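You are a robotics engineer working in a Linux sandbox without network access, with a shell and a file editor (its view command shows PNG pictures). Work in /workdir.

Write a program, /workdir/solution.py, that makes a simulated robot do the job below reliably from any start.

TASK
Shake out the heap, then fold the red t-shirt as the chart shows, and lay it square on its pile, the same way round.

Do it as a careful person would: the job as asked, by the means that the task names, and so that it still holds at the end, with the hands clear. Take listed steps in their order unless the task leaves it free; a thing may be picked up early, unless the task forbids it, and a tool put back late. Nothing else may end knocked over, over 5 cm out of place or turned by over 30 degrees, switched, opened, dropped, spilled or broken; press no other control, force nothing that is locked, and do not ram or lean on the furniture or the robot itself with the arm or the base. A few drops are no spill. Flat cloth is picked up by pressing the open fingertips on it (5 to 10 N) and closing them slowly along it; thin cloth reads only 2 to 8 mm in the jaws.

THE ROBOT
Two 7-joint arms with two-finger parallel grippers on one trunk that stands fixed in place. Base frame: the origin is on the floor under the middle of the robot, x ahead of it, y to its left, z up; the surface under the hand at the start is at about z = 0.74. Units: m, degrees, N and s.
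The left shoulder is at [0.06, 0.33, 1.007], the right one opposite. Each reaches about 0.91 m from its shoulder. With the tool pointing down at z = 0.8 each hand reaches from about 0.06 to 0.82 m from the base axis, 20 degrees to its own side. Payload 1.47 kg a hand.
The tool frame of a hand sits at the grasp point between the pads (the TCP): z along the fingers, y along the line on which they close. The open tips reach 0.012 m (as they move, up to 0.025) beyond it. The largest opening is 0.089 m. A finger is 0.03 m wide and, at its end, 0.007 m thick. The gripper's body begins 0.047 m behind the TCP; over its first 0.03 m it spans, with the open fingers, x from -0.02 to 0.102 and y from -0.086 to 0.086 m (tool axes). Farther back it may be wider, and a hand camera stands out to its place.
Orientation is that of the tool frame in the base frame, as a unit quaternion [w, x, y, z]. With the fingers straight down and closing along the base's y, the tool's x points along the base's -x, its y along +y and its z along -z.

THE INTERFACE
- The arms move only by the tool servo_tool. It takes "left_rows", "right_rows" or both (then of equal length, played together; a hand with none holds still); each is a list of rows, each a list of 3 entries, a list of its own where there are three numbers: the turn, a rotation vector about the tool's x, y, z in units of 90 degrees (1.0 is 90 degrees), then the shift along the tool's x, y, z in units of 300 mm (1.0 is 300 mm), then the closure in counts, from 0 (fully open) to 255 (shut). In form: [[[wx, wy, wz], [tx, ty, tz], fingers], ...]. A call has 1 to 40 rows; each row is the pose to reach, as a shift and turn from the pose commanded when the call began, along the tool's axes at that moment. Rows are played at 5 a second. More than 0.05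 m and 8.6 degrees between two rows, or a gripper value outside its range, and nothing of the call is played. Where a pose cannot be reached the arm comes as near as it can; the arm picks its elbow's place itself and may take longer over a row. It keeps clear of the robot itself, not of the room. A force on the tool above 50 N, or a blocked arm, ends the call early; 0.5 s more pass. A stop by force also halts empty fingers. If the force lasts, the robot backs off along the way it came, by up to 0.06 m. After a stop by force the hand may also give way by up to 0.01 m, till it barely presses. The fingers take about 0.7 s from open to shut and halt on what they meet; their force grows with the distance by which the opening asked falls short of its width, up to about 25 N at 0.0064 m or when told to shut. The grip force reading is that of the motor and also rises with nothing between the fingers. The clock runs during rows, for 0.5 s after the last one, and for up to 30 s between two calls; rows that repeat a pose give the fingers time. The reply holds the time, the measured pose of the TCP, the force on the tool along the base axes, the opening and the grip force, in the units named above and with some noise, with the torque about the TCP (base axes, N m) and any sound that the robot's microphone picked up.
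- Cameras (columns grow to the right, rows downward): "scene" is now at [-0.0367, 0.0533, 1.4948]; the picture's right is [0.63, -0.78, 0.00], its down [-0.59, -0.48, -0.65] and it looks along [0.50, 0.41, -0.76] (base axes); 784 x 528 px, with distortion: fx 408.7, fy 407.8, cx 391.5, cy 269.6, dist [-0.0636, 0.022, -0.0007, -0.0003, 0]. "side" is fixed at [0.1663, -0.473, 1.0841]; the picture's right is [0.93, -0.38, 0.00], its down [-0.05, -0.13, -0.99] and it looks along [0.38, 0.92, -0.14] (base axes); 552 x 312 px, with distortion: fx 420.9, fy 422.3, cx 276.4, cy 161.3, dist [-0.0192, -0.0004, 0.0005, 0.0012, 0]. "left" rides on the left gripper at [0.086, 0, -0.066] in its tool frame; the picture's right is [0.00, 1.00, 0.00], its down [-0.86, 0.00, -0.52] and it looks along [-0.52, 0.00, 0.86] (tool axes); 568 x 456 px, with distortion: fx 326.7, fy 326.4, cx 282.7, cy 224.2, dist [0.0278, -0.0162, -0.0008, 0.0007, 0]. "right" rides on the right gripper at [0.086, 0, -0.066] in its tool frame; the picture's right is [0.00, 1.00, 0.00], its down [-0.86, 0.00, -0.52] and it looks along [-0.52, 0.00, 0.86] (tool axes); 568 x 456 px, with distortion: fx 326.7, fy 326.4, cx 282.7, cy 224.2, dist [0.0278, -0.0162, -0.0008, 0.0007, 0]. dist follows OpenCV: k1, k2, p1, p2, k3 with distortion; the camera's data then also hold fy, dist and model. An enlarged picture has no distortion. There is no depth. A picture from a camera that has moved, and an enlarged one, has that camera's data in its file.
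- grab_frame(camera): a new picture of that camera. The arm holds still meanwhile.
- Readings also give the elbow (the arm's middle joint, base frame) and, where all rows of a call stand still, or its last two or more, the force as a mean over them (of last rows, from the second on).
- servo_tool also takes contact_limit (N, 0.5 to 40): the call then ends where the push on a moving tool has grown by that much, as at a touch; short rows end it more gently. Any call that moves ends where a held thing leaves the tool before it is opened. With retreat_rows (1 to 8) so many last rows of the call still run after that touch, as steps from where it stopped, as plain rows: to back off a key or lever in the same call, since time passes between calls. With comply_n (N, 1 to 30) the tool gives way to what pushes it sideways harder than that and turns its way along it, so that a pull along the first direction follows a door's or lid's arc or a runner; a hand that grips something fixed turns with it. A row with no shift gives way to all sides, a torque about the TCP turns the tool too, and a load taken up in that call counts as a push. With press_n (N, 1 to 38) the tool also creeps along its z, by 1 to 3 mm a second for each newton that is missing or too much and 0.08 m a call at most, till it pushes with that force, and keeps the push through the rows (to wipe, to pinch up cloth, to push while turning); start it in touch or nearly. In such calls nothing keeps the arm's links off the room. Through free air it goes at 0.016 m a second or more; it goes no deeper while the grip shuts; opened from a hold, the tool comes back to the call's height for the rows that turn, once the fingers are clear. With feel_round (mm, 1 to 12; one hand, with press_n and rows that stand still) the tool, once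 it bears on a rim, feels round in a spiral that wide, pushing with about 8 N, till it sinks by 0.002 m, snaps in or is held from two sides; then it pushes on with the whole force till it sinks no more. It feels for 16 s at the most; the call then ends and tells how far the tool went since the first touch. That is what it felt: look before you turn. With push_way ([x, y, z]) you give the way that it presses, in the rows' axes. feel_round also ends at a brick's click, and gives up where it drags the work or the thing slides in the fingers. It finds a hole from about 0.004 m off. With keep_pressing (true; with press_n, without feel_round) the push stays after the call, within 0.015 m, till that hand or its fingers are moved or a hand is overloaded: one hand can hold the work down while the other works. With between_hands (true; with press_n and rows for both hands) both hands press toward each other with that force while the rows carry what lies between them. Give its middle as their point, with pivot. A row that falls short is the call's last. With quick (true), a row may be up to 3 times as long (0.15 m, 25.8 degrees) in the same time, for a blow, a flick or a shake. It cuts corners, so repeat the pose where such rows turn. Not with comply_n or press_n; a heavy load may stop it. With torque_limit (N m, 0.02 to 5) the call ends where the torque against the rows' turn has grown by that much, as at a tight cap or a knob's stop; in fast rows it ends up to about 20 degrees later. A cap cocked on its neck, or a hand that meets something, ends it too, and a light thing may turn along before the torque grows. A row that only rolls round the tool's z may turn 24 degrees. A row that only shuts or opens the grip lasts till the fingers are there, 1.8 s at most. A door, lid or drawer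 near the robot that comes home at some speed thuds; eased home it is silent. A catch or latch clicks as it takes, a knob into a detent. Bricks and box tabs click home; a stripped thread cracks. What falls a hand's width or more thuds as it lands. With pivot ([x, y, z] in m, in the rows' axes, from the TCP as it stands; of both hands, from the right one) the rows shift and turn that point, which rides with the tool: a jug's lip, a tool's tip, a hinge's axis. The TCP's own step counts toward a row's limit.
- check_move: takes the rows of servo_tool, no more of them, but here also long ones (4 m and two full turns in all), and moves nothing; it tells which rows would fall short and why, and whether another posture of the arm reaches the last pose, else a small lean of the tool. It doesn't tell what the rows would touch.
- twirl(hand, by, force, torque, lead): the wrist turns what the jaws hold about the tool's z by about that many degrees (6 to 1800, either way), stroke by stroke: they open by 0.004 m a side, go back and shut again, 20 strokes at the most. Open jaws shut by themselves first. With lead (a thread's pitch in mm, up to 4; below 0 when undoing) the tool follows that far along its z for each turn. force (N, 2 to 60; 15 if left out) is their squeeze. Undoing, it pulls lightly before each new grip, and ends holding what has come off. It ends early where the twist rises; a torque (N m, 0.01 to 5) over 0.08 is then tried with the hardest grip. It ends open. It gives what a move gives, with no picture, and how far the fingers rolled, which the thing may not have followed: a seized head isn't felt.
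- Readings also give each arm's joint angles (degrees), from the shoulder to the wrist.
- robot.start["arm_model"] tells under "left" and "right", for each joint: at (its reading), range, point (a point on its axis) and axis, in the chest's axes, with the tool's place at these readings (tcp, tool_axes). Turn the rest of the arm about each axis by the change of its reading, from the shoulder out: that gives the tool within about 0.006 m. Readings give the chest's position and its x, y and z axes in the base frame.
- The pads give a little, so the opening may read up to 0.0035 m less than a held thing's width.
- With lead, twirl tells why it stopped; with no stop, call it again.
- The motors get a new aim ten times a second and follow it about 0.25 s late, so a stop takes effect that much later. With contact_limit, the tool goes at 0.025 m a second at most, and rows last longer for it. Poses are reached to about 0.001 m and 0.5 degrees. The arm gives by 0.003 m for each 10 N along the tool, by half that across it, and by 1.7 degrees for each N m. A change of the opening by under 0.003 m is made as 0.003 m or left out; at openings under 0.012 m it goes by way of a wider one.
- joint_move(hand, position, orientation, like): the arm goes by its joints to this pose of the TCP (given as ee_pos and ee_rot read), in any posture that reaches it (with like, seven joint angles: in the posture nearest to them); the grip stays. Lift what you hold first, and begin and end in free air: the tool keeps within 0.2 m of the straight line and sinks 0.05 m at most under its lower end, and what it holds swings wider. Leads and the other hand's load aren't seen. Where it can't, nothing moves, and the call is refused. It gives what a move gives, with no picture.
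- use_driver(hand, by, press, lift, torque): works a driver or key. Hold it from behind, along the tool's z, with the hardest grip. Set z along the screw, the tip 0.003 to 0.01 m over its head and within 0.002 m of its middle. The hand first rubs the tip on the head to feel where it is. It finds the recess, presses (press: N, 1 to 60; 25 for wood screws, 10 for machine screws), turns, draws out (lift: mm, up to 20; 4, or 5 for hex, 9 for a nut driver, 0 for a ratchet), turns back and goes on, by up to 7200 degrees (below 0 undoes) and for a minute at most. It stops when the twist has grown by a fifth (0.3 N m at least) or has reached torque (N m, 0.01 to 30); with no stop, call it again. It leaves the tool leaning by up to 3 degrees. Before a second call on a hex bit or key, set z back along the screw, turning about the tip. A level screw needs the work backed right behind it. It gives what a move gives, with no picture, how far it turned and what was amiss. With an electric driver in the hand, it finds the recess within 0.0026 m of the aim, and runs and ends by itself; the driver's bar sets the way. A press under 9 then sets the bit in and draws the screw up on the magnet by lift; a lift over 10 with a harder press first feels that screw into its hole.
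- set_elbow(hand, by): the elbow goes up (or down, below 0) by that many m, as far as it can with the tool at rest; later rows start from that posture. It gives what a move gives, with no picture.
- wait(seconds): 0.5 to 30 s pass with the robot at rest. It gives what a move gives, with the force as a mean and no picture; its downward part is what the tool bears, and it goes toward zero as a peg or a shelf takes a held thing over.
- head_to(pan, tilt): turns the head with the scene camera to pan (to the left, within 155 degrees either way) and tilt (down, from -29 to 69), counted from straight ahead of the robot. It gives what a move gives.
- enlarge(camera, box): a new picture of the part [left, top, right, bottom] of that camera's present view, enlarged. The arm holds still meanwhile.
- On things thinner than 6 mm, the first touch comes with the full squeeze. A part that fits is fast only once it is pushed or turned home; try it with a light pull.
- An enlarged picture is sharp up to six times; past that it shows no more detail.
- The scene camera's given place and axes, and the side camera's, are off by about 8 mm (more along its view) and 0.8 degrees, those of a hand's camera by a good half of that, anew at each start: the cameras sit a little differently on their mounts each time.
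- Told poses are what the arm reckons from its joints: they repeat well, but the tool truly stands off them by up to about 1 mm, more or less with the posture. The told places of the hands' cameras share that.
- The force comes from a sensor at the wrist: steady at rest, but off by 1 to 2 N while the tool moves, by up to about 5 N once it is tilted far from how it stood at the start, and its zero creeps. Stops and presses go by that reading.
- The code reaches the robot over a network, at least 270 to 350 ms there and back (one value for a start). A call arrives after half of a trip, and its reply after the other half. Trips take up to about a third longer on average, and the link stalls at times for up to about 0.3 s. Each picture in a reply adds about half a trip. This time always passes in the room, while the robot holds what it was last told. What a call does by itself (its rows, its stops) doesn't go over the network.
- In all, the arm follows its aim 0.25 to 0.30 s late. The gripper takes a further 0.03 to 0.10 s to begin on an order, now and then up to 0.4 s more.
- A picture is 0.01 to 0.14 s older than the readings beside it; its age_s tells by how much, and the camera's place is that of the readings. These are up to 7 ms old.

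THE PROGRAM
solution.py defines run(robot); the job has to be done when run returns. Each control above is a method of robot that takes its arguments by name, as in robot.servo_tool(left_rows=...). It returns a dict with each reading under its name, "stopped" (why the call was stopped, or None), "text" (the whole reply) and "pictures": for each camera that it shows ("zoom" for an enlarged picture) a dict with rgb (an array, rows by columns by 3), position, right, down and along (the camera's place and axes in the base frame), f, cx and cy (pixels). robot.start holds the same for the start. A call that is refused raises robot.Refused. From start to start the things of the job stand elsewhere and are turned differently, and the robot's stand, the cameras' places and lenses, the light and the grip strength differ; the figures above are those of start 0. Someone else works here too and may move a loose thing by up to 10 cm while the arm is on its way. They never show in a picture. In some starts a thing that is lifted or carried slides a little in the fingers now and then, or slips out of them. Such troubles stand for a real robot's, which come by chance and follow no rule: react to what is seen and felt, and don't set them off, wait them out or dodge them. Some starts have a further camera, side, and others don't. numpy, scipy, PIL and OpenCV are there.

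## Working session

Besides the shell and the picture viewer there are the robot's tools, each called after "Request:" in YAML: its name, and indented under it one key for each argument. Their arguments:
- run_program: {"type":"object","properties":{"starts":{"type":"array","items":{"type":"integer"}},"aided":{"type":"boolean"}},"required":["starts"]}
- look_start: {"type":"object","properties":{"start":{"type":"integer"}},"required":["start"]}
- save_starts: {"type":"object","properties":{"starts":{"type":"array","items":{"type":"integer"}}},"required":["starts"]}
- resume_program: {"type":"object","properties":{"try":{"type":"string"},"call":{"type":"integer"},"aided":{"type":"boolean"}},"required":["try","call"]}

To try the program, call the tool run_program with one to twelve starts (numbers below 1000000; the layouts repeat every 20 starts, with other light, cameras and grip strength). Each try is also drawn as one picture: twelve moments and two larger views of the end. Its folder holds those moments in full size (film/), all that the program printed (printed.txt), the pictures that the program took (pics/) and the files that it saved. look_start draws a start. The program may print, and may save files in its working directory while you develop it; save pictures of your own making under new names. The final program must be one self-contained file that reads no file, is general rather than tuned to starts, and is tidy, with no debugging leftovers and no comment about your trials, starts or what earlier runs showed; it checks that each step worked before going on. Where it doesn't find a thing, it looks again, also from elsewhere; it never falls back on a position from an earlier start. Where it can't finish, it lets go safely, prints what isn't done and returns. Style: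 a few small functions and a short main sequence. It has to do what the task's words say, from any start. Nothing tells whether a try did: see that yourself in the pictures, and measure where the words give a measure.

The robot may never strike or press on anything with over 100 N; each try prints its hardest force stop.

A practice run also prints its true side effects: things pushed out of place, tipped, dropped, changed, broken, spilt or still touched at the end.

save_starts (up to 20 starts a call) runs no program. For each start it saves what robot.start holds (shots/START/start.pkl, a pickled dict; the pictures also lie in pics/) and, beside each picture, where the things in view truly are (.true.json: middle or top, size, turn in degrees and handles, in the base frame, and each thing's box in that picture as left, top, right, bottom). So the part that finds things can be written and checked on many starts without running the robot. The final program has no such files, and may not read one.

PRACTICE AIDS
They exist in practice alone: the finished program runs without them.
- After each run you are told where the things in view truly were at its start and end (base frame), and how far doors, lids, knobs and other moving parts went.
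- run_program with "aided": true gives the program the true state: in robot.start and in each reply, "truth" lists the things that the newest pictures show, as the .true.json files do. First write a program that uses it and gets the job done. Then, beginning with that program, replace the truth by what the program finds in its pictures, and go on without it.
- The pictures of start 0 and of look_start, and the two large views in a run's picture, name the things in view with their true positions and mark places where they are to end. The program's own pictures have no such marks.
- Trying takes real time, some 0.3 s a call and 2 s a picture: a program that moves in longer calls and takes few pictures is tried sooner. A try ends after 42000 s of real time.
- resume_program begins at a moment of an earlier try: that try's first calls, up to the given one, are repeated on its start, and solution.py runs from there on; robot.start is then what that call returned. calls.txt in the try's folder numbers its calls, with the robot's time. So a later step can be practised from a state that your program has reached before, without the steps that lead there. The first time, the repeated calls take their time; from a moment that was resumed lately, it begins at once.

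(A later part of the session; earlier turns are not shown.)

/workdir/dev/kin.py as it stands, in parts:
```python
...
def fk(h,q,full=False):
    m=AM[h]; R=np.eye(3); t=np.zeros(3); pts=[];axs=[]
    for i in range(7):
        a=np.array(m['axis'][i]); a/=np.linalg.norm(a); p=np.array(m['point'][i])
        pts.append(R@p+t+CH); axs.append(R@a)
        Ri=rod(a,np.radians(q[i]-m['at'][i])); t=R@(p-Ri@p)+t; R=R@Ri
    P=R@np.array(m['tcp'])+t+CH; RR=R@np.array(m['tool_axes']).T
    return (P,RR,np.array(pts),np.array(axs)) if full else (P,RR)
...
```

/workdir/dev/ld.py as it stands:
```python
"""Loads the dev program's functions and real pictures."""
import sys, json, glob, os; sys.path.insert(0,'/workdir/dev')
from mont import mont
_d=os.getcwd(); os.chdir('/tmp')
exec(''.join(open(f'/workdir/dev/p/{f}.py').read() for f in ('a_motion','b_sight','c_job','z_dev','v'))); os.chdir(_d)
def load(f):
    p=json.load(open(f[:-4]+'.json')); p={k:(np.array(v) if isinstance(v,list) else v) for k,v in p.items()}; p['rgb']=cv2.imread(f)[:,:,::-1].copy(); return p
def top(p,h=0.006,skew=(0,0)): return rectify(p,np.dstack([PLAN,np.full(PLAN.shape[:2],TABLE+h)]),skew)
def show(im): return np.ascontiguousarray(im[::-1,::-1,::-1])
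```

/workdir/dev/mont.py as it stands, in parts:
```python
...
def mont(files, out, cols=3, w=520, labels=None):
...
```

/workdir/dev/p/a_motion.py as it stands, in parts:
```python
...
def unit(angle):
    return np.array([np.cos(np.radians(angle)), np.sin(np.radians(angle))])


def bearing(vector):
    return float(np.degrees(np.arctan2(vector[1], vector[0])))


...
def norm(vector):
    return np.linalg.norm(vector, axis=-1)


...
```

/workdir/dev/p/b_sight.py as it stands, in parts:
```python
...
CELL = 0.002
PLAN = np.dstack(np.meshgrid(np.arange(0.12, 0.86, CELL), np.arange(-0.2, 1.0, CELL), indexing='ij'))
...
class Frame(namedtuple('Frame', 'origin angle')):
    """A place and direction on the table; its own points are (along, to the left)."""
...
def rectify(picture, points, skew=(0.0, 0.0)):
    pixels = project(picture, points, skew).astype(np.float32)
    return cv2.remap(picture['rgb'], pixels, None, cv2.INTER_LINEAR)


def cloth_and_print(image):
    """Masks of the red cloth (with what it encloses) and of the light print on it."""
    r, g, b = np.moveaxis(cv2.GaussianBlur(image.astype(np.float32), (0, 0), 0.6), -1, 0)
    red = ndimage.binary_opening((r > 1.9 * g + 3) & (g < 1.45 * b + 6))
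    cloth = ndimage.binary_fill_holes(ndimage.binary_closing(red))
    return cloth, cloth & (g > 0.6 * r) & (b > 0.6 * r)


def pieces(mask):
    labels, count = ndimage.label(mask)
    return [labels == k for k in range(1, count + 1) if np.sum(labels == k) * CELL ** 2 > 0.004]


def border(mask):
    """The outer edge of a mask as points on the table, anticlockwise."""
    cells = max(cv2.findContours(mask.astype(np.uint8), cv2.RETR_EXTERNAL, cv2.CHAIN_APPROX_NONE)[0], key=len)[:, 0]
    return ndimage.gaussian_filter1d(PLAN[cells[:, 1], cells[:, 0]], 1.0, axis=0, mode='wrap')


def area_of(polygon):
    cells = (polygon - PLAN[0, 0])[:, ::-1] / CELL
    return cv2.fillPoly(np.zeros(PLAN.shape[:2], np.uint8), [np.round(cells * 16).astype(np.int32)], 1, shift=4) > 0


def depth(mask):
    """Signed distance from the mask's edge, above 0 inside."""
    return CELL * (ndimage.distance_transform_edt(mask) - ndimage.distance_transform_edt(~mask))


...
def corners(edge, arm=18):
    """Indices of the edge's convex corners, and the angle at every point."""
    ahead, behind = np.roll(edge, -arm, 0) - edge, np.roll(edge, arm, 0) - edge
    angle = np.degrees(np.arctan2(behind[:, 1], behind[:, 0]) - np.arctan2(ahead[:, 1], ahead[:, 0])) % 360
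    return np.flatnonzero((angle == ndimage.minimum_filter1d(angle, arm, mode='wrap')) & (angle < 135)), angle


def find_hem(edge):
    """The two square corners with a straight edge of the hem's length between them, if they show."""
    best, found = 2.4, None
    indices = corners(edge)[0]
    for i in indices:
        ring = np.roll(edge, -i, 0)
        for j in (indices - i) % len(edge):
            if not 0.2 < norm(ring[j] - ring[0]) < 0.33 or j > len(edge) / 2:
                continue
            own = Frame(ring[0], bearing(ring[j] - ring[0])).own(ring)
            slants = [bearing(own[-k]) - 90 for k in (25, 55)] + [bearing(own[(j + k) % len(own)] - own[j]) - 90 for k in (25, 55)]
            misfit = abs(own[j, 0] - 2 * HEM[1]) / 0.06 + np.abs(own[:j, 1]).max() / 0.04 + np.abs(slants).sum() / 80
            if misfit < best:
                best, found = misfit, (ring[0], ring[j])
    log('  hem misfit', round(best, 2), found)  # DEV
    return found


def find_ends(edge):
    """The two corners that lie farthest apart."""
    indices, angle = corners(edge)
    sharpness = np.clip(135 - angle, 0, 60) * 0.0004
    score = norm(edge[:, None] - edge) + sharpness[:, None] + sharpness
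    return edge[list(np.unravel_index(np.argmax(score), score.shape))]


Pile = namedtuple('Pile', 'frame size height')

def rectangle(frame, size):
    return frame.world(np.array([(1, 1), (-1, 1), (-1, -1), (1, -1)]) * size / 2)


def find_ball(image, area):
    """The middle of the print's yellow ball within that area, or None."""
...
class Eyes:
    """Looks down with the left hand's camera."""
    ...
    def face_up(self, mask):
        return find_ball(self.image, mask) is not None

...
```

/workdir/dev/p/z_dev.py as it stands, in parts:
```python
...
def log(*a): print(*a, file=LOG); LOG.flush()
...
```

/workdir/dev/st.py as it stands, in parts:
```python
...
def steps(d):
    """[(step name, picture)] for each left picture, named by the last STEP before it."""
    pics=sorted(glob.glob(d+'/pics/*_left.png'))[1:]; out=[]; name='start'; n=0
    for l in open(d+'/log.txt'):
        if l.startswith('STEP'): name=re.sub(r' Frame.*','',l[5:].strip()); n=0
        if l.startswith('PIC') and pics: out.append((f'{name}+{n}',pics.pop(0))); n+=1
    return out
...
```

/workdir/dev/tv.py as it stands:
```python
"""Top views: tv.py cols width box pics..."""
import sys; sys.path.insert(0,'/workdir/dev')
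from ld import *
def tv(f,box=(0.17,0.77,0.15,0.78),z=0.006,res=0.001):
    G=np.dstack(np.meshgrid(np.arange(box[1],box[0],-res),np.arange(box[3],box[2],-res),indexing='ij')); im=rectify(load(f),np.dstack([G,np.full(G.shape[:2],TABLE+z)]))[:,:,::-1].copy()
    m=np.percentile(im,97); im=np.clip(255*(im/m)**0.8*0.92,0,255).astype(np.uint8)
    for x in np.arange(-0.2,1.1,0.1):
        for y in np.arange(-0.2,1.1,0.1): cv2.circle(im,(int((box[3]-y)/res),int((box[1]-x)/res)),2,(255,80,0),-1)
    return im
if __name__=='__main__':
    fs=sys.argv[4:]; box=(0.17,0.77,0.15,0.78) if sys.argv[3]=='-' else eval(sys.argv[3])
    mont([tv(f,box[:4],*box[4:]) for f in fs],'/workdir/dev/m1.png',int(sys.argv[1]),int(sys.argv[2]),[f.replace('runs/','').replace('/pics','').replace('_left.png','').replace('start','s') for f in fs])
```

```bash
cd /workdir; cat > dev/near.py <<'E'
import sys; sys.path.insert(0,'/workdir/dev')
from kin import *
def segs(h,q):
    P,R,pts,axs=fk(h,q,True)
    d={'sh':(pts[0]-[0,0,0.0],pts[0]),'up':(pts[0],pts[2]),'fore':(pts[3],pts[4]),'w':(pts[4],pts[6]),'hand':(pts[6],P-0.05*R[:,2]),'body':(P-0.06*R[:,2]-0.07*R[:,1],P-0.06*R[:,2]+0.07*R[:,1]),'cam':(P-0.065*R[:,2],P-0.065*R[:,2]+0.095*R[:,0])}
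    return {k:np.linspace(a,b,15) for k,(a,b) in d.items()}
def near(ql,qr,n=5):
    A,B=segs('left',ql),segs('right',qr)
    return sorted([(round(np.linalg.norm(A[a][:,None]-B[b],axis=2).min(),3),a,b) for a in A for b in B])[:n]
if __name__=='__main__':
  for n,ql,qr in (('FAIL',[-37,-2,-2,152,11,41,25],[82,60,-15,61,17,48,13]),('4',[-38,-4,0,156,14,39,25],[80,56,-14,69,19,44,10]),('8',[-47,-6,10,157,15,40,29],[79,56,-10,67,13,45,14]),('13',[-26,-4,-18,155,12,39,24],[83,60,-17,63,24,44,8]),('13b',[-20,-27,-30,150,-6,64,34],[87,48,-19,65,19,53,13]),('9',[-22,2,-17,148,10,42,20],[78,63,-8,59,7,32,18]),('F2',[-53,34,74,51,-36,113,-176],[101,48,-62,54,60,47,175]),('F3',[-53,36,77,51,-39,114,3],[68,37,9,56,-8,32,74])):
    print(n,[(float(a),b,c) for a,b,c in near(ql,qr,8)]); 
    for h,q in (('left',ql),('right',qr)):
        P,R,pts,_=fk(h,q,True); print('    ',h,'tcp',P.round(2),'z',R[:,2].round(2),'x',R[:,0].round(2),'wrist',pts[4].round(2),'j7',pts[6].round(2),'elbow',pts[3].round(2))
E
python3 dev/near.py; grep -A4 "t241.8" runs/011_start3/log.txt | cut -c1-100; tail -n 8 runs/011_start3/calls.txt | cut -c1-300
```

```text
FAIL [(0.078, 'body', 'cam'), (0.084, 'cam', 'cam'), (0.084, 'hand', 'cam'), (0.121, 'w', 'cam'), (0.138, 'body', 'body'), (0.151, 'hand', 'body'), (0.154, 'cam', 'body'), (0.157, 'hand', 'hand')]
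     left tcp [0.31 0.51 0.79] z [-0.06 -0.21 -0.98] x [ 0.29  0.93 -0.22] wrist [0.28 0.51 1.04] j7 [0.32 0.54 0.93] elbow [0.09 0.36 1.3 ]
     right tcp [0.27 0.38 0.78] z [ 0.06  0.21 -0.98] x [0.6  0.77 0.21] wrist [0.23 0.26 1.01] j7 [0.26 0.35 0.93] elbow [ 0.11 -0.06  1.11]
4 [(0.078, 'body', 'cam'), (0.101, 'cam', 'cam'), (0.101, 'hand', 'cam'), (0.132, 'body', 'body'), (0.133, 'w', 'cam'), (0.136, 'hand', 'body'), (0.138, 'cam', 'body'), (0.156, 'hand', 'hand')]
     left tcp [0.3  0.49 0.78] z [-0.04 -0.23 -0.97] x [ 0.26  0.94 -0.23] wrist [0.27 0.49 1.04] j7 [0.31 0.52 0.93] elbow [0.09 0.35 1.3 ]
     right tcp [0.29 0.36 0.78] z [ 0.04  0.22 -0.97] x [0.62 0.75 0.2 ] wrist [0.24 0.24 1.  ] j7 [0.29 0.32 0.92] elbow [ 0.12 -0.06  1.13]
8 [(0.069, 'body', 'cam'), (0.078, 'cam', 'cam'), (0.078, 'hand', 'cam'), (0.112, 'w', 'cam'), (0.116, 'body', 'body'), (0.132, 'hand', 'body'), (0.134, 'cam', 'body'), (0.142, 'hand', 'hand')]
     left tcp [0.3  0.48 0.79] z [-0.05 -0.22 -0.97] x [ 0.19  0.95 -0.23] wrist [0.26 0.48 1.04] j7 [0.31 0.52 0.93] elbow [0.08 0.34 1.3 ]
     right tcp [0.27 0.37 0.79] z [ 0.05  0.22 -0.97] x [0.61 0.77 0.2 ] wrist [0.23 0.25 1.01] j7 [0.27 0.34 0.93] elbow [ 0.12 -0.06  1.13]
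13 [(0.084, 'body', 'cam'), (0.099, 'cam', 'cam'), (0.099, 'hand', 'cam'), (0.132, 'w', 'cam'), (0.134, 'body', 'body'), (0.143, 'hand', 'body'), (0.145, 'cam', 'body'), (0.158, 'hand', 'hand')]
     left tcp [0.29 0.52 0.79] z [-0.01 -0.22 -0.97] x [ 0.21  0.95 -0.22] wrist [0.25 0.52 1.04] j7 [0.29 0.55 0.93] elbow [0.08 0.36 1.3 ]
     right tcp [0.27 0.39 0.78] z [ 0.04  0.28 -0.96] x [0.6  0.77 0.24] wrist [0.23 0.26 1.  ] j7 [0.27 0.35 0.93] elbow [ 0.11 -0.06  1.11]
13b [(0.1, 'body', 'cam'), (0.116, 'cam', 'cam'), (0.116, 'hand', 'cam'), (0.144, 'w', 'cam'), (0.15, 'sh', 'body'), (0.15, 'up', 'body'), (0.152, 'body', 'body'), (0.157, 'hand', 'body')]
     left tcp [0.26 0.53 0.9 ] z [-0.02 -0.22 -0.98] x [ 0.22  0.95 -0.22] wrist [0.21 0.54 1.15] j7 [0.26 0.57 1.05] elbow [-0.04  0.32  1.29]
     right tcp [0.24 0.39 0.9 ] z [ 0.05  0.28 -0.96] x [0.59 0.77 0.26] wrist [0.2  0.25 1.12] j7 [0.23 0.34 1.04] elbow [ 0.09 -0.08  1.17]
9 [(0.074, 'hand', 'cam'), (0.076, 'body', 'cam'), (0.08, 'cam', 'cam'), (0.092, 'w', 'cam'), (0.123, 'body', 'body'), (0.131, 'hand', 'hand'), (0.132, 'hand', 'body'), (0.133, 'body', 'hand')]
     left tcp [0.32 0.52 0.78] z [-0.09 -0.21 -0.97] x [ 0.38  0.9  -0.22] wrist [0.29 0.52 1.04] j7 [0.34 0.55 0.93] elbow [0.11 0.37 1.3 ]
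     right tcp [0.29 0.43 0.79] z [ 0.16  0.42 -0.89] x [0.57 0.7  0.43] wrist [0.23 0.26 0.98] j7 [0.27 0.37 0.93] elbow [ 0.13 -0.05  1.09]
F2 [(0.033, 'fore', 'body'), (0.092, 'up', 'body'), (0.093, 'fore', 'cam'), (0.093, 'fore', 'hand'), (0.132, 'fore', 'w'), (0.149, 'up', 'cam'), (0.161, 'up', 'hand'), (0.18, 'cam', 'body')]
     left tcp [0.57 0.48 1.19] z [ 0.01  0.   -1.  ] x [-1.   -0.04 -0.01] wrist [0.5  0.48 1.44] j7 [0.57 0.47 1.34] elbow [0.21 0.44 1.24]
     right tcp [0.31 0.43 1.18] z [ 0.24  0.75 -0.61] x [-0.48 -0.45 -0.75] wrist [0.21 0.21 1.28] j7 [0.28 0.32 1.28] elbow [ 0.06 -0.09  1.18]
F3 [(0.013, 'fore', 'body'), (0.068, 'fore', 'hand'), (0.07, 'fore', 'cam'), (0.113, 'up', 'body'), (0.123, 'fore', 'w'), (0.134, 'up', 'hand'), (0.136, 'up', 'cam'), (0.173, 'up', 'w')]
     left tcp [0.58 0.47 1.18] z [-0.  0. -1.] x [ 1.  0. -0.] wrist [0.5  0.48 1.43] j7 [0.58 0.47 1.33] elbow [0.21 0.44 1.24]
     right tcp [0.29 0.45 1.19] z [ 0.23  0.79 -0.57] x [ 0.96 -0.08  0.27] wrist [0.23 0.21 1.27] j7 [0.26 0.33 1.28] elbow [ 0.13 -0.13  1.21]
  t241.8 r3946 n9  |l [0.308 0.504 0.762] e115 F[-0.1, 1.2, 1.3] o0.0304 q[-37, -2, -2, 152, 11, 41,
    STOP stopped in row 5 (left hand): the arm was blocked (arm near the other arm); the commanded p
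SETBACK Traceback (most recent call last):
  File "solution.py", line 702, in run
    fold_hem(arms, frame, mask)
112 231.1 s servo_tool
113 232.4 s servo_tool
114 234.6 s servo_tool
115 239.3 s servo_tool
116 241.8 s servo_tool
117 244.5 s servo_tool
118 244.9 s grab_frame
119 247.2 s joint_move
```

```bash
cd /workdir; for s in 4 8 13 2 9; do grep "^pile" runs/011_start$s/log.txt | cut -c1-200; grep -A30 "STEP turn" runs/011_start$s/log.txt | grep "^  t" | head -n 9 | tail -n 5| sed 's/q\[[^]]*\]//g' | cut -c1-250; done; grep -h "^pile" runs/01[01]*/log.txt | sed 's/.*height=np.float64(\(.....\).*/\1/' | tr '\n' ' '; grep -h "hem misfit" runs/01[01]*/log.txt | awk '{print $3}' | sort -n | tr '\n' ' '
```

```text
pile Pile(frame=Frame(origin=array([0.466, 0.053]), angle=np.float64(-1.5911483764648438)), size=array([0.22 , 0.182]), height=np.float64(0.038982183546409366)) skew [0.003 0.001]
  t233.7 r3804 n2  |l [0.459 0.44  0.748] e1 F[-0.9, -0.2, 3.8] o0.0447  |r [0.437 0.316 0.75 ] e2 F[-0.2, -1.3, 3.9] o0.0452 
  t236.0 r3874 n4  |l [0.44  0.445 0.751] e2 F[0.5, -0.6, 2.4] o0.0099  |r [0.415 0.321 0.752] e1 F[0.6, 0.1, 2.6] o0.0075 
  t241.2 r4015 n22  |l [0.581 0.115 1.01 ] e1 F[0.0, -0.4, -0.7] o0.0096  |r [ 0.591 -0.012  1.01 ] e1 F[-0.1, 0.5, -0.4] o0.0072 
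  t245.4 r4123 n11  |l [0.397 0.119 0.803] e7 F[2.3, 0.1, 8.9] o0.0099  |r [ 0.406 -0.006  0.801] e6 F[2.1, -1.2, 6.9] o0.0075 
  t249.9 r4262 n9  |l [0.358 0.128 0.875] e1 F[-0.2, -0.1, -0.2] o0.04  |r [ 0.369 -0.015  0.875] e1 F[0.1, 0.1, 0.0] o0.0403 
pile Pile(frame=Frame(origin=array([0.483, 0.078]), angle=np.float64(-10.713111877441406)), size=array([0.219, 0.181]), height=np.float64(0.039839570095808075)) skew [-0.002 -0.007]
  t206.5 r3233 n2  |l [0.457 0.439 0.749] e1 F[-1.1, -0.7, 3.8] o0.0448  |r [0.432 0.33  0.751] e3 F[-0.8, -0.3, 3.1] o0.0451 
  t208.1 r3290 n4  |l [0.437 0.444 0.752] e2 F[0.7, -0.7, 2.9] o0.0084  |r [0.413 0.336 0.753] e4 F[0.9, 0.3, 2.8] o0.0081 
  t213.4 r3459 n22  |l [0.609 0.108 1.013] e1 F[0.0, -0.2, -0.6] o0.0081  |r [ 0.587 -0.     1.013] e0 F[0.1, 0.5, -0.1] o0.0081 
  t217.6 r3596 n12  |l [0.427 0.144 0.804] e7 F[2.3, -1.2, 8.8] o0.0084  |r [0.402 0.034 0.803] e5 F[2.4, 0.9, 6.4] o0.0084 
  t221.8 r3779 n9  |l [0.39  0.159 0.875] e2 F[0.3, 0.0, -0.2] o0.0403  |r [0.363 0.032 0.875] e2 F[0.2, 0.0, 0.0] o0.04 
pile Pile(frame=Frame(origin=array([0.464, 0.085]), angle=np.float64(9.462323188781738)), size=array([0.219, 0.181]), height=np.float64(0.05146636301109753)) skew [0.001 0.008]
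  t265.3 r4181 n2  |l [0.435 0.479 0.749] e2 F[-0.7, -1.2, 3.3] o0.0449  |r [0.415 0.358 0.751] e3 F[0.8, 0.8, 2.7] o0.0449 
  t267.1 r4226 n4  |l [0.413 0.483 0.751] e1 F[1.1, -0.9, 3.0] o0.0076  |r [0.393 0.363 0.752] e1 F[0.4, 0.6, 1.2] o0.0076 
  t272.5 r4348 n22  |l [0.576 0.165 1.038] e1 F[0.0, -0.2, -0.4] o0.0076  |r [0.6   0.045 1.038] e1 F[0.0, 0.2, -0.3] o0.0073 
  t277.2 r4452 n13  |l [0.373 0.131 0.811] e1 F[0.2, 0.0, 0.9] o0.0076  |r [0.4   0.013 0.811] e2 F[0.5, -0.5, 0.5] o0.0073 
  t280.5 r4514 n9  |l [0.337 0.133 0.875] e2 F[-0.6, 0.2, 0.1] o0.0396  |r [ 0.367 -0.     0.874] e1 F[0.2, -0.2, 0.2] o0.0403 
pile Pile(frame=Frame(origin=array([0.459, 0.075]), angle=np.float64(2.7558093070983887)), size=array([0.217, 0.18 ]), height=np.float64(0.05183691994800166)) skew [-0.004  0.005]
  t263.2 r4161 n4  |l [0.437 0.483 0.756] e1 F[0.4, -0.7, 2.6] o0.0093  |r [0.396 0.36  0.755] e1 F[0.3, 1.1, 1.5] o0.0069 
  t268.6 r4297 n23  |l [0.578 0.14  1.027] e1 F[0.0, 0.2, 0.1] o0.0087  |r [0.581 0.01  1.03 ] e2 F[0.2, 0.4, 0.5] o0.0069 
  t272.9 r4391 n12  |l [0.383 0.132 0.812] e2 F[0.7, 0.0, 1.5] o0.0087  |r [0.389 0.003 0.81 ] e2 F[0.4, 0.5, 1.3] o0.0069 
  t276.2 r4473 n9  |l [0.347 0.139 0.875] e1 F[-0.3, 0.3, 0.4] o0.0399  |r [ 0.354 -0.007  0.874] e1 F[0.0, 0.1, 0.6] o0.0396 
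  t278.6 r4477 n8 {'quick': True} |l [0.469 0.074 1.185] e1 F[0.2, 1.0, 0.4] o0.0888  |r [ 0.398 -0.221  1.07 ] e2 F[0.0, 0.0, 0.4] o0.0885 
pile Pile(frame=Frame(origin=array([0.392, 0.069]), angle=np.float64(7.124283313751221)), size=array([0.217, 0.179]), height=np.float64(0.0420577378406779)) skew [-0.     0.008]
  t338.3 r4981 n4  |l [0.463 0.512 0.752] e1 F[0.6, -0.6, 0.9] o0.0059  |r [0.399 0.36  0.751] e0 F[0.7, -1.0, 1.9] o0.0081 
  t343.6 r5113 n22  |l [0.496 0.173 1.016] e1 F[0.2, -0.1, -0.3] o0.0048  |r [0.517 0.009 1.014] e1 F[-0.1, -0.3, 0.1] o0.0078 
  t348.2 r5250 n12  |l [0.308 0.15  0.801] e1 F[0.9, 0.0, 0.9] o0.0048  |r [ 0.33  -0.014  0.803] e3 F[0.9, -1.0, 4.3] o0.0081 
  t352.8 r5400 n9  |l [0.273 0.153 0.874] e1 F[0.2, -0.3, 0.1] o0.04  |r [ 0.295 -0.027  0.875] e1 F[0.2, 0.1, 0.7] o0.0396 
  t355.3 r5406 n8 {'quick': True} |l [0.403 0.068 1.184] e1 F[0.6, -0.6, 0.0] o0.0884  |r [ 0.4   -0.219  1.071] e1 F[0.2, -0.3, 0.1] o0.0884 
0.038 0.042 0.045 0.050 0.048 0.053 0.043 0.038 0.043 0.043 0.039 0.040 0.038 0.042 0.044 0.051 0.048 0.051 0.045 0.038 0.043 0.043 0.039 0.042 0.33 0.34 0.37 0.39 0.4 0.41 0.41 0.45 0.45 0.46 0.46 0.46 0.46 0.47 0.47 0.48 0.48 0.48 0.49 0.5 0.5 0.51 0.53 0.54 0.54 0.54 0.57 0.6 0.6 0.65 0.65 0.7 0.73 0.74 0.78 0.81 0.81 0.99 1.03 1.07 1.08 1.17 1.23 1.32 1.35 1.53 1.56 1.82 1.88 1.88 1.89 1.91 1.91 2.11 2.12 2.27 2.27 2.36 2.4 2.4 2.4 2.4 2.4 2.4 2.4 2.4 2.4 2.4 2.4 2.4 2.4 2.4 2.4 2.4 2.4 2.4 2.4 2.4 2.4 2.4 2.4 2.4 2.4 2.4 2.4 2.4 2.4 2.4 2.4 2.4 2.4 2.4 2.4 2.4 2.4 
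```

```bash
cd /workdir; python3 - <<'E'
import sys; sys.path.insert(0,'dev')
from st import *
S=steps('runs/011_start13')
mont([tv(p,(0.28,0.68,0.0,0.35),0.05) for n,p in S[3:]],'dev/m1.png',6,300,[n for n,p in S[3:]])
E
grep -E "^  t|STEP|MISS" runs/011_start13/log.txt | awk '/STEP lay0/{p=1} /STEP side 1/{p=0} p' | cut -c1-230 | head -32
```

```text
STEP lay0
  t93.5 r1435 n12 {'quick': True} |l [0.303 0.295 0.76 ] e2 F[-0.1, 0.1, 0.0] o0.03 q[6, -20, 8, 172, -10, 30, 23] |r [0.571 0.299 0.763] e1 F[0.2, 0.1, -0.1] o0.03 q[46, 64, 6, 59, 2, 29, 2]
  t94.9 r1474 n2  |l [0.303 0.297 0.746] e1 F[0.2, 0.2, 1.6] o0.03 q[4, -16, 9, 172, -13, 25, 25] |r [0.571 0.298 0.75 ] e1 F[0.8, 0.2, -0.1] o0.03 q[47, 66, 6, 59, 2, 28, 2]
  t96.2 r1518 n2  |l [0.303 0.297 0.745] e2 F[-0.5, 0.3, 4.8] o0.03 q[4, -15, 9, 172, -13, 25, 25] |r [0.571 0.298 0.75 ] e2 F[-0.4, -0.9, 2.8] o0.03 q[47, 66, 6, 58, 2, 28, 2]
  t97.9 r1580 n4  |l [0.304 0.31  0.746] e3 F[-0.1, -1.1, 6.0] o0.0059 q[2, -16, 7, 173, -14, 24, 23] |r [0.564 0.305 0.748] e1 F[0.4, -0.3, 1.9] o0.0 q[48, 66, 6, 58, 2, 28, 3]
MISSED ['right'] Pinch(gap=0.03, depth=0.02, thick=0.002, tilt=8)
  t100.5 r1678 n8 {'quick': True} |r [0.571 0.305 0.765] e1 F[-0.3, -0.4, 0.0] o0.0399 q[48, 64, 5, 59, 4, 27, 1]
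  t101.8 r1734 n2  |r [0.571 0.307 0.752] e1 F[-0.1, 0.0, 0.5] o0.0399 q[47, 66, 5, 58, 4, 26, 0]
  t103.2 r1790 n2  |r [0.571 0.307 0.751] e2 F[-0.1, -0.3, 2.4] o0.0399 q[47, 66, 5, 58, 4, 26, 1]
  t105.4 r1873 n4  |r [0.562 0.316 0.749] e0 F[-0.2, -0.1, 0.1] o0.002 q[49, 67, 4, 58, 4, 25, 2]
  t109.2 r1982 n13 {'quick': True} |l [0.454 0.525 1.261] e2 F[0.1, -0.8, 0.2] o0.0043 q[9, 19, -59, 43, 20, 125, -143] |r [0.384 0.275 1.269] e1 F[0.2, 0.1, -0.6] o0.002 q[73, 18, -16, 59, 7, 63, 122]
  t110.5 r2011 n1  |l [0.456 0.525 1.259] e1 F[-0.2, 0.0, -0.7] o0.0043 q[8, 19, -59, 43, 21, 125, -143] |r [0.384 0.275 1.267] e1 F[0.1, -0.3, -0.4] o0.002 q[73, 19, -16, 58, 7, 65, 122]
  t114.2 r2094 n9 {'quick': True} |l [0.456 0.526 1.26 ] e1 F[-0.2, -0.1, -0.5] o0.0043 q[9, 21, -63, 41, 23, 126, -144] |r [0.384 0.275 1.268] e1 F[0.1, 0.1, -0.1] o0.002 q[75, 19, -19, 58, 9, 64, 122]
  t119.5 r2240 n22  |l [0.661 0.507 0.75 ] e4 F[-1.8, 0.2, 7.2] o0.0043 q[129, -56, -132, 84, -45, 61, -98] |r [0.588 0.262 0.754] e5 F[-0.5, 0.7, 1.2] o0.002 q[54, 64, -11, 58, 16, 36, 103]
  t123.6 r2354 n10  |l [0.694 0.498 0.875] e1 F[0.0, 0.1, 0.0] o0.0297 q[135, -52, -127, 67, -40, 78, -102] |r [0.614 0.24  0.881] e2 F[0.3, 0.0, 0.6] o0.0297 q[52, 55, -12, 54, 14, 50, 102]
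  t126.3 r2360 n8 {'quick': True} |l [0.43  0.459 1.254] e1 F[-0.6, 0.8, 1.4] o0.0888 q[89, 38, -147, 98, 42, 98, -50] |r [ 0.399 -0.22   1.07 ] e1 F[0.2, -0.4, -0.3] o0.0888 q[37, -24, -15, 121, -6, 83, 4]
STEP lay1
  t134.8 r2394 n12 {'quick': True} |l [0.703 0.474 0.759] e2 F[0.0, -0.1, -0.2] o0.0297 q[-7, 56, -6, 62, 0, 68, 50] |r [0.591 0.271 0.763] e2 F[0.0, 0.1, 0.1] o0.0297 q[46, 63, 2, 60, 14, 32, -22]
  t136.1 r2420 n2  |l [0.703 0.476 0.745] e0 F[0.4, -0.8, 0.1] o0.0297 q[-7, 58, -6, 61, 0, 67, 50] |r [0.591 0.269 0.749] e1 F[0.5, 0.0, 0.6] o0.0297 q[46, 64, 2, 59, 14, 31, -22]
  t137.4 r2451 n2  |l [0.704 0.476 0.743] e0 F[-0.1, -0.2, 0.2] o0.0297 q[-7, 58, -6, 61, 0, 67, 50] |r [0.592 0.269 0.748] e2 F[-0.4, -0.8, 2.8] o0.03 q[46, 65, 2, 59, 14, 31, -22]
  t138.7 r2481 n2  |l [0.704 0.476 0.743] e3 F[-0.8, -0.4, 2.4] o0.0297 q[-7, 58, -6, 61, 1, 67, 50] |r [0.592 0.269 0.748] e4 F[-1.0, -1.7, 5.2] o0.03 q[46, 65, 2, 59, 14, 31, -22]
  t140.4 r2524 n4  |l [0.691 0.483 0.742] e2 F[0.7, -1.0, 3.0] o0.0026 q[-8, 55, -7, 66, 0, 65, 49] |r [0.58  0.278 0.749] e5 F[1.0, -0.6, 4.8] o0.0026 q[47, 64, 1, 60, 13, 30, -20]
  t144.2 r2615 n10 {'quick': True} |l [0.455 0.513 1.26 ] e2 F[0.2, 0.2, 0.2] o0.0026 q[-16, 12, -13, 46, 3, 122, 47] |r [0.387 0.29  1.266] e2 F[-0.2, 0.0, 0.1] o0.0026 q[66, 19, -5, 58, 2, 61, -8]
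  t146.1 r2650 n1  |l [0.453 0.518 1.261] e2 F[0.0, 0.0, -0.7] o0.0026 q[-17, 13, -13, 45, 4, 123, 47] |r [0.386 0.281 1.269] e1 F[-0.1, 0.0, -0.3] o0.0026 q[66, 18, -5, 59, 2, 62, -8]
  t147.2 r2669 n1  |l [0.456 0.525 1.26 ] e1 F[0.0, -0.3, -0.3] o0.0026 q[-17, 14, -13, 43, 4, 124, 46] |r [0.383 0.276 1.267] e1 F[0.2, 0.2, -0.3] o0.0026 q[66, 18, -5, 59, 2, 64, -8]
  t150.8 r2727 n9 {'quick': True} |l [0.456 0.525 1.261] e1 F[-0.3, -0.1, -0.2] o0.0026 q[-16, 14, -15, 43, 4, 123, 45] |r [0.385 0.275 1.268] e1 F[0.3, -0.5, -0.8] o0.0026 q[67, 18, -7, 57, 4, 65, -8]
  t157.0 r2818 n22  |l [0.66  0.508 0.747] e1 F[0.0, -0.3, 0.5] o0.0026 q[-10, 44, -8, 87, 7, 49, 53] |r [0.591 0.258 0.753] e3 F[0.1, -0.1, 0.1] o0.0026 q[50, 64, -3, 59, 4, 35, -22]
  t160.8 r2855 n10  |l [0.694 0.498 0.874] e1 F[-0.1, -0.2, -0.1] o0.0297 q[-9, 41, -9, 69, 6, 70, 56] |r [0.615 0.238 0.881] e2 F[-0.2, -0.3, 0.1] o0.0297 q[48, 54, -4, 54, 5, 49, -25]
  t163.6 r2859 n7 {'quick': True} |l [0.429 0.461 1.255] e2 F[-0.7, 0.4, 0.9] o0.0888 q[-5, -28, -13, 102, 2, 82, -18] |r [ 0.401 -0.221  1.069] e1 F[0.1, 0.0, 0.4] o0.0888 q[41, -25, -18, 121, -8, 82, 5]
```

View /workdir/dev/m1.png

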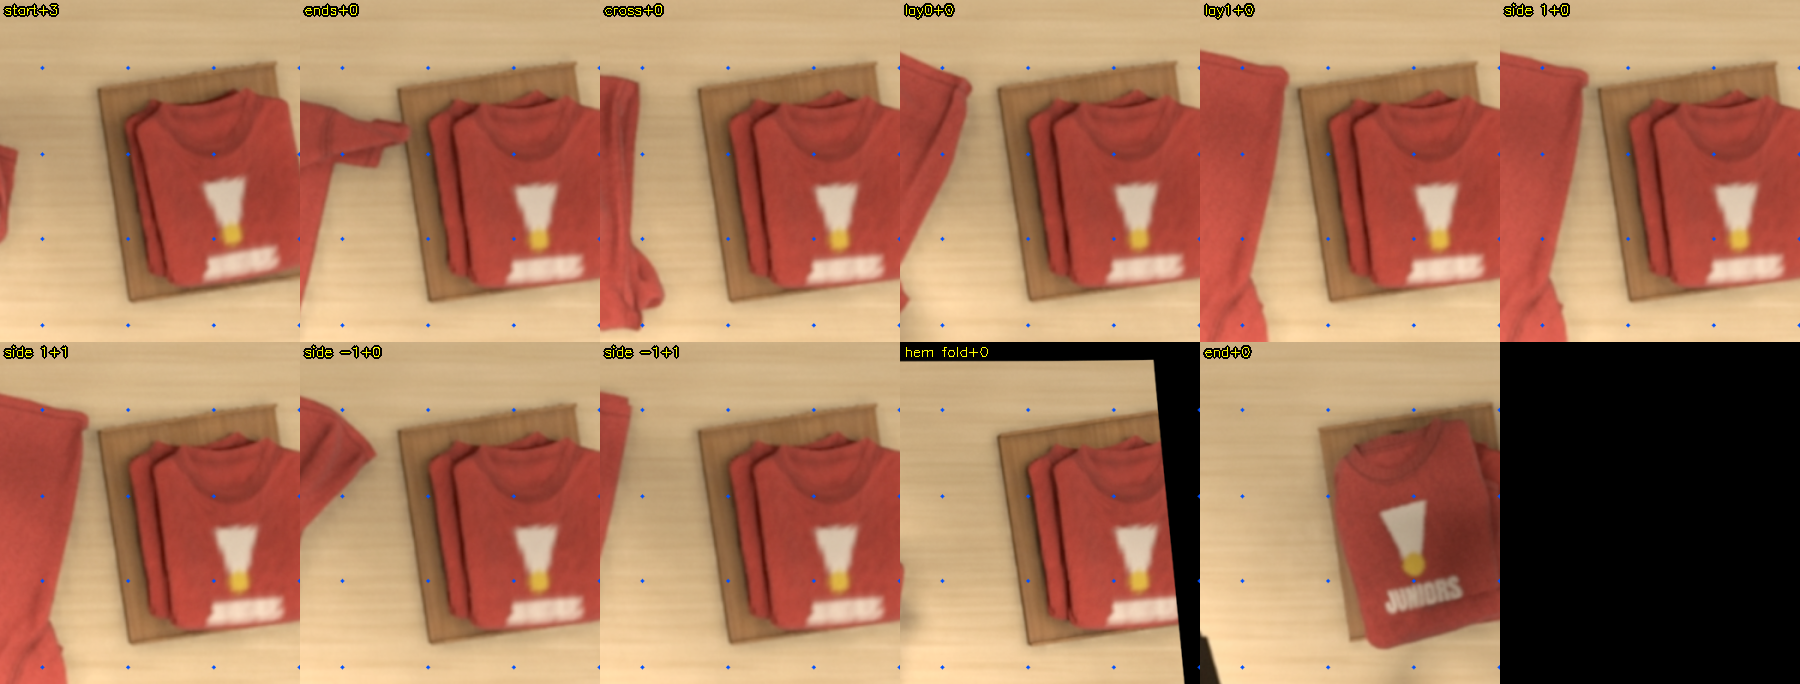

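```bash
cd /workdir; for s in 13 4 8 2; do grep -A40 "STEP turn" runs/011_start$s/log.txt | grep truth | cut -c1-200 | sed -n '2,4p'; echo; done; python3 - <<'E'
import sys; sys.path.insert(0,'dev')
from st import *
ims=[];labs=[]
def crop(f,c,half=(0.15,0.06)):
    p=load(f); r=np.array(p['right']); d=np.array(p['down'])
    u,v=np.meshgrid(np.arange(-half[0],half[0],0.0008),np.arange(half[1],-half[1],-0.0008))
    P=c+u[...,None]*r-v[...,None]*d
    im=rectify(p,P)[:,:,::-1].copy(); m=np.percentile(im,97); return np.clip(255*(im/m)**0.8*0.92,0,255).astype(np.uint8)
for run,s,c in (('011',13,(0.464,0.084)),('011',4,(0.466,0.052)),('011',8,(0.482,0.077))):
    d=f'runs/{run}_start{s}/pics/'
    for f in sorted(glob.glob(d+'*_scene.png'))[-2:-1]+sorted(glob.glob(d+'*_side.png'))[-3:]:
        ims.append(crop(f,np.r_[c,0.86],(0.22,0.17))); labs.append(f'{s} {f[-13:]}')
mont(ims,'dev/m1.png',4,470,labs)
E
```

```text
      truth [[0.554, 0.162, 0.871], [0.59, 0.054, 0.875], [0.582, 0.067, 0.896], [0.603, 0.093, 0.891]] neck [0.605, 0.123, 0.829] open 0.1 top 1.062 {}
      truth [[0.5, 0.153, 0.792], [0.526, 0.042, 0.794], [0.514, 0.057, 0.805], [0.523, 0.081, 0.809]] neck [0.572, 0.122, 0.787] open 0.24 top 0.835 {}
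      truth [[0.5, 0.154, 0.792], [0.527, 0.042, 0.793], [0.515, 0.058, 0.804], [0.525, 0.081, 0.808]] neck [0.573, 0.122, 0.786] open 0.27 top 0.829 {}

      truth [[0.555, 0.111, 0.844], [0.588, 0.007, 0.825], [0.568, 0.047, 0.913], [0.599, 0.031, 0.9]] neck [0.606, 0.074, 0.816] open 0.09 top 1.037 {}
      truth [[0.541, 0.12, 0.802], [0.572, 0.009, 0.801], [0.494, 0.057, 0.795], [0.506, 0.04, 0.811]] neck [0.577, 0.09, 0.791] open 0.25 top 0.829 {}
      truth [[0.537, 0.123, 0.8], [0.562, -0.003, 0.804], [0.484, 0.054, 0.794], [0.497, 0.037, 0.81]] neck [0.567, 0.088, 0.791] open 0.28 top 0.827 {}

      truth [[0.592, 0.12, 0.847], [0.579, -0.001, 0.829], [0.585, 0.027, 0.894], [0.613, 0.048, 0.913]] neck [0.618, 0.056, 0.815] open 0.09 top 1.04 {}
      truth [[0.573, 0.126, 0.803], [0.549, 0.001, 0.804], [0.522, 0.036, 0.8], [0.505, 0.065, 0.813]] neck [0.591, 0.065, 0.791] open 0.25 top 0.831 {}
      truth [[0.572, 0.126, 0.802], [0.54, 0.002, 0.805], [0.514, 0.036, 0.801], [0.497, 0.067, 0.812]] neck [0.581, 0.065, 0.791] open 0.27 top 0.83 {}

      truth [[0.549, 0.131, 0.87], [0.542, 0.008, 0.868], [0.575, 0.102, 0.875], [0.595, 0.069, 0.877]] neck [0.591, 0.102, 0.81] open 0.09 top 1.052 {}
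      truth [[0.491, 0.14, 0.802], [0.51, -0.005, 0.805], [0.52, 0.101, 0.79], [0.524, 0.076, 0.803]] neck [0.581, 0.114, 0.781] open 0.29 top 0.836 {}
      truth [[0.492, 0.139, 0.802], [0.51, -0.005, 0.804], [0.519, 0.101, 0.79], [0.524, 0.075, 0.801]] neck [0.579, 0.113, 0.781] open 0.32 top 0.827 {}
```

View /workdir/dev/m1.png

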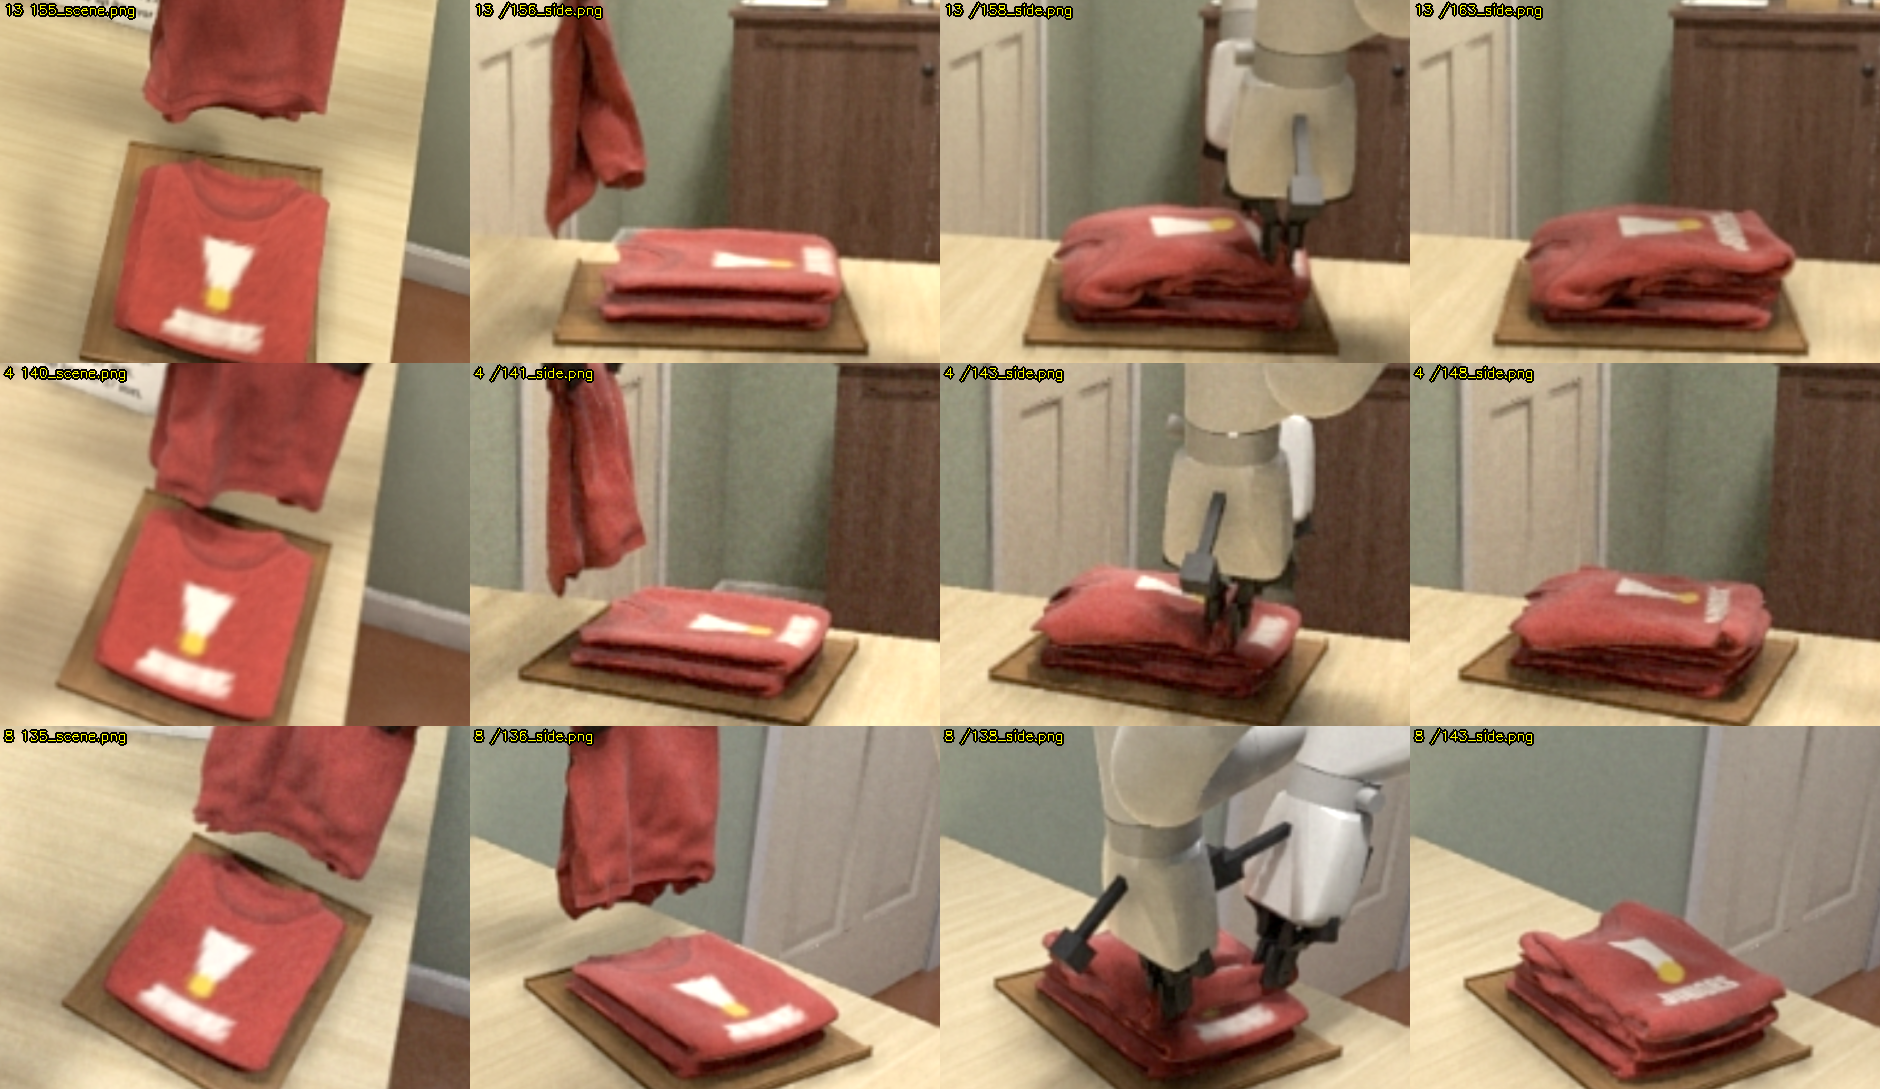

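```bash
cd /workdir; python3 - <<'E'
import sys; sys.path.insert(0,'dev')
from st import *
d='runs/011_start13/pics/'
fs=[d+'000_scene.png']+sorted(glob.glob(d+'*_scene.png'))[-2:]+[steps('runs/011_start13')[k][1] for k in (2,-3,-2)]
ims=[]
for f in fs:
    im=tv(f,(0.3,0.66,-0.08,0.28),0.048)
    for c,a,col in (((0.464,0.084),10,(0,255,0)),((0.458,0.07),4,(255,255,0))):
        P=rectangle(Frame(np.array(c),a),np.array([0.218,0.18])); cv2.polylines(im,[np.int32(np.c_[(0.28-P[:,1])*1000,(0.66-P[:,0])*1000])],True,col,1)
    ims.append(im)
mont(ims,'dev/m1.png',6,320,[f[-14:] for f in fs])
E
```

```text
(no output)
```

View /workdir/dev/m1.png

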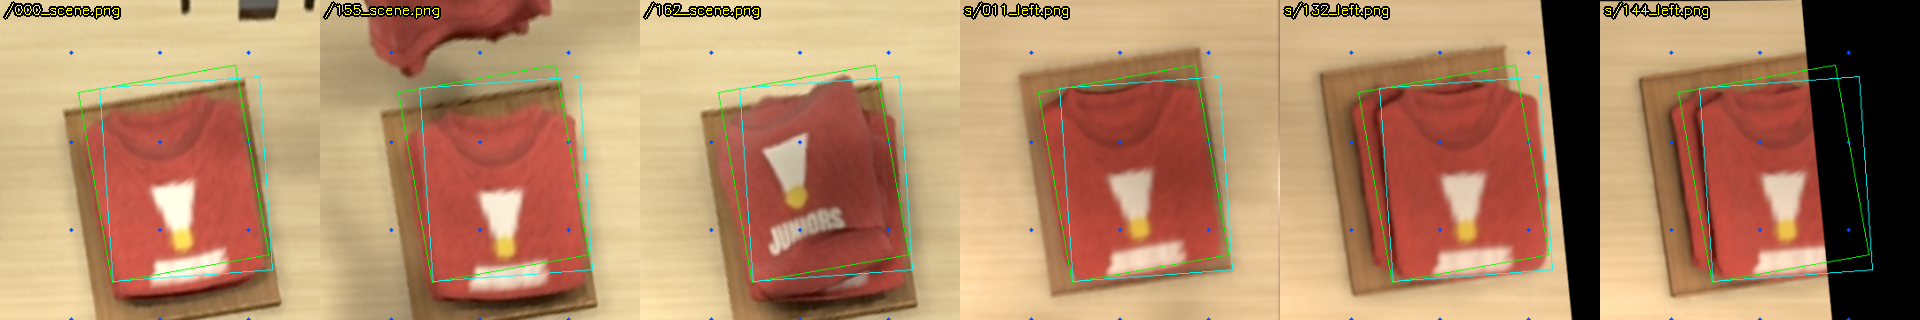

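```bash
cd /workdir; mkdir -p dev/old/p3; cp dev/p/*.py dev/old/p3/; python3 - <<'E'
p='dev/p/b_sight.py'; s=open(p).read()
a=s.index("def find_ends"); b=s.index("Pile = namedtuple")
s=s[:a]+'''def find_ends(edge, toward=None):
    """The two corners that lie farthest apart, or the one farthest toward that bearing and the one farthest from it."""
    sharpness = np.clip(135 - corners(edge)[1], 0, 60) * 0.0004
    score = norm(edge[:, None] - edge) + sharpness
    first = np.argmax(sharpness + (score.max(1) if toward is None else edge @ unit(toward)))
    return edge[[first, np.argmax(score[first])]]


def find_cuffs(edge, hem):
    """The outermost point on either side, away from the hem."""
    own = Frame(hem[0], bearing(hem[1] - hem[0])).own(edge)
    return edge[[np.argmax(own[:, 0] * side + (own[:, 1] > 0.17)) for side in (-1, 1)]]


'''+s[b:]
s=s.replace("""        return find_ball(self.image, mask) is not None""","""        return find_ball(self.image, depth(depth(mask) > -0.03) > 0.03) is not None""")
s=s.replace("best, found = 2.4, None","best, found = 1.3, None")
open(p,'w').write(s)
E
cat > dev/t_face.py <<'E'
import sys; sys.path.insert(0,'/workdir/dev')
from st import *
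import ld
ims=[];labs=[]
class A: pass
for d in sorted(glob.glob('runs/01[01]_start*'),key=lambda d:(d[:8],int(d.split('start')[1]))):
    txt=open(d+'/log.txt').read(); m=re.search(r'^pile.*?array\(\[(.*?)\]\).*?float64\((.*?)\)',txt,re.M); pf=Frame(np.array(eval(m[1])),float(m[2]))
    off=-depth(area_of(rectangle(pf,np.array([0.25,0.22]))))
    for n,f in steps(d)[3:]:
        if n.startswith(('side','smoothed','hem fold','end+','turn')): continue
        if d[5:8]=='010' and not n.startswith(('ends','laid')): continue
        im=top(load(f),0.005); ps=[p for p in pieces(cloth_and_print(im)[0]&(off>0.012)) if (off[p]>0.08).any()]
        if not ps: continue
        mask=max(ps,key=lambda p:off[p].sum()); e=Eyes(None); e.image=im; up=e.face_up(mask); edge=border(mask); hem=find_hem(edge)
        v=im.copy(); px=lambda p:tuple(np.int32((p-PLAN[0,0])[::-1]/CELL))
        if hem is not None:
            cv2.line(v,px(hem[0]),px(hem[1]),(0,255,0),2)
            for c in find_cuffs(edge,hem): cv2.circle(v,px(c),5,(0,255,255),2)
        else:
            for c in find_ends(edge,168 if n.startswith('ends') else None): cv2.circle(v,px(c),5,(0,0,255),2)
        ims.append(show(v[20:330,160:490])); labs.append(d[6:8]+' '+d.split('start')[1]+' '+n[:5]+(' UP' if up else ''))
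print(len(ims))
mont(ims[:66],'dev/m1.png',11,180,labs[:66]); mont(ims[66:],'dev/m2.png',11,180,labs[66:])
E
python3 dev/t_face.py
```

```text
106
```

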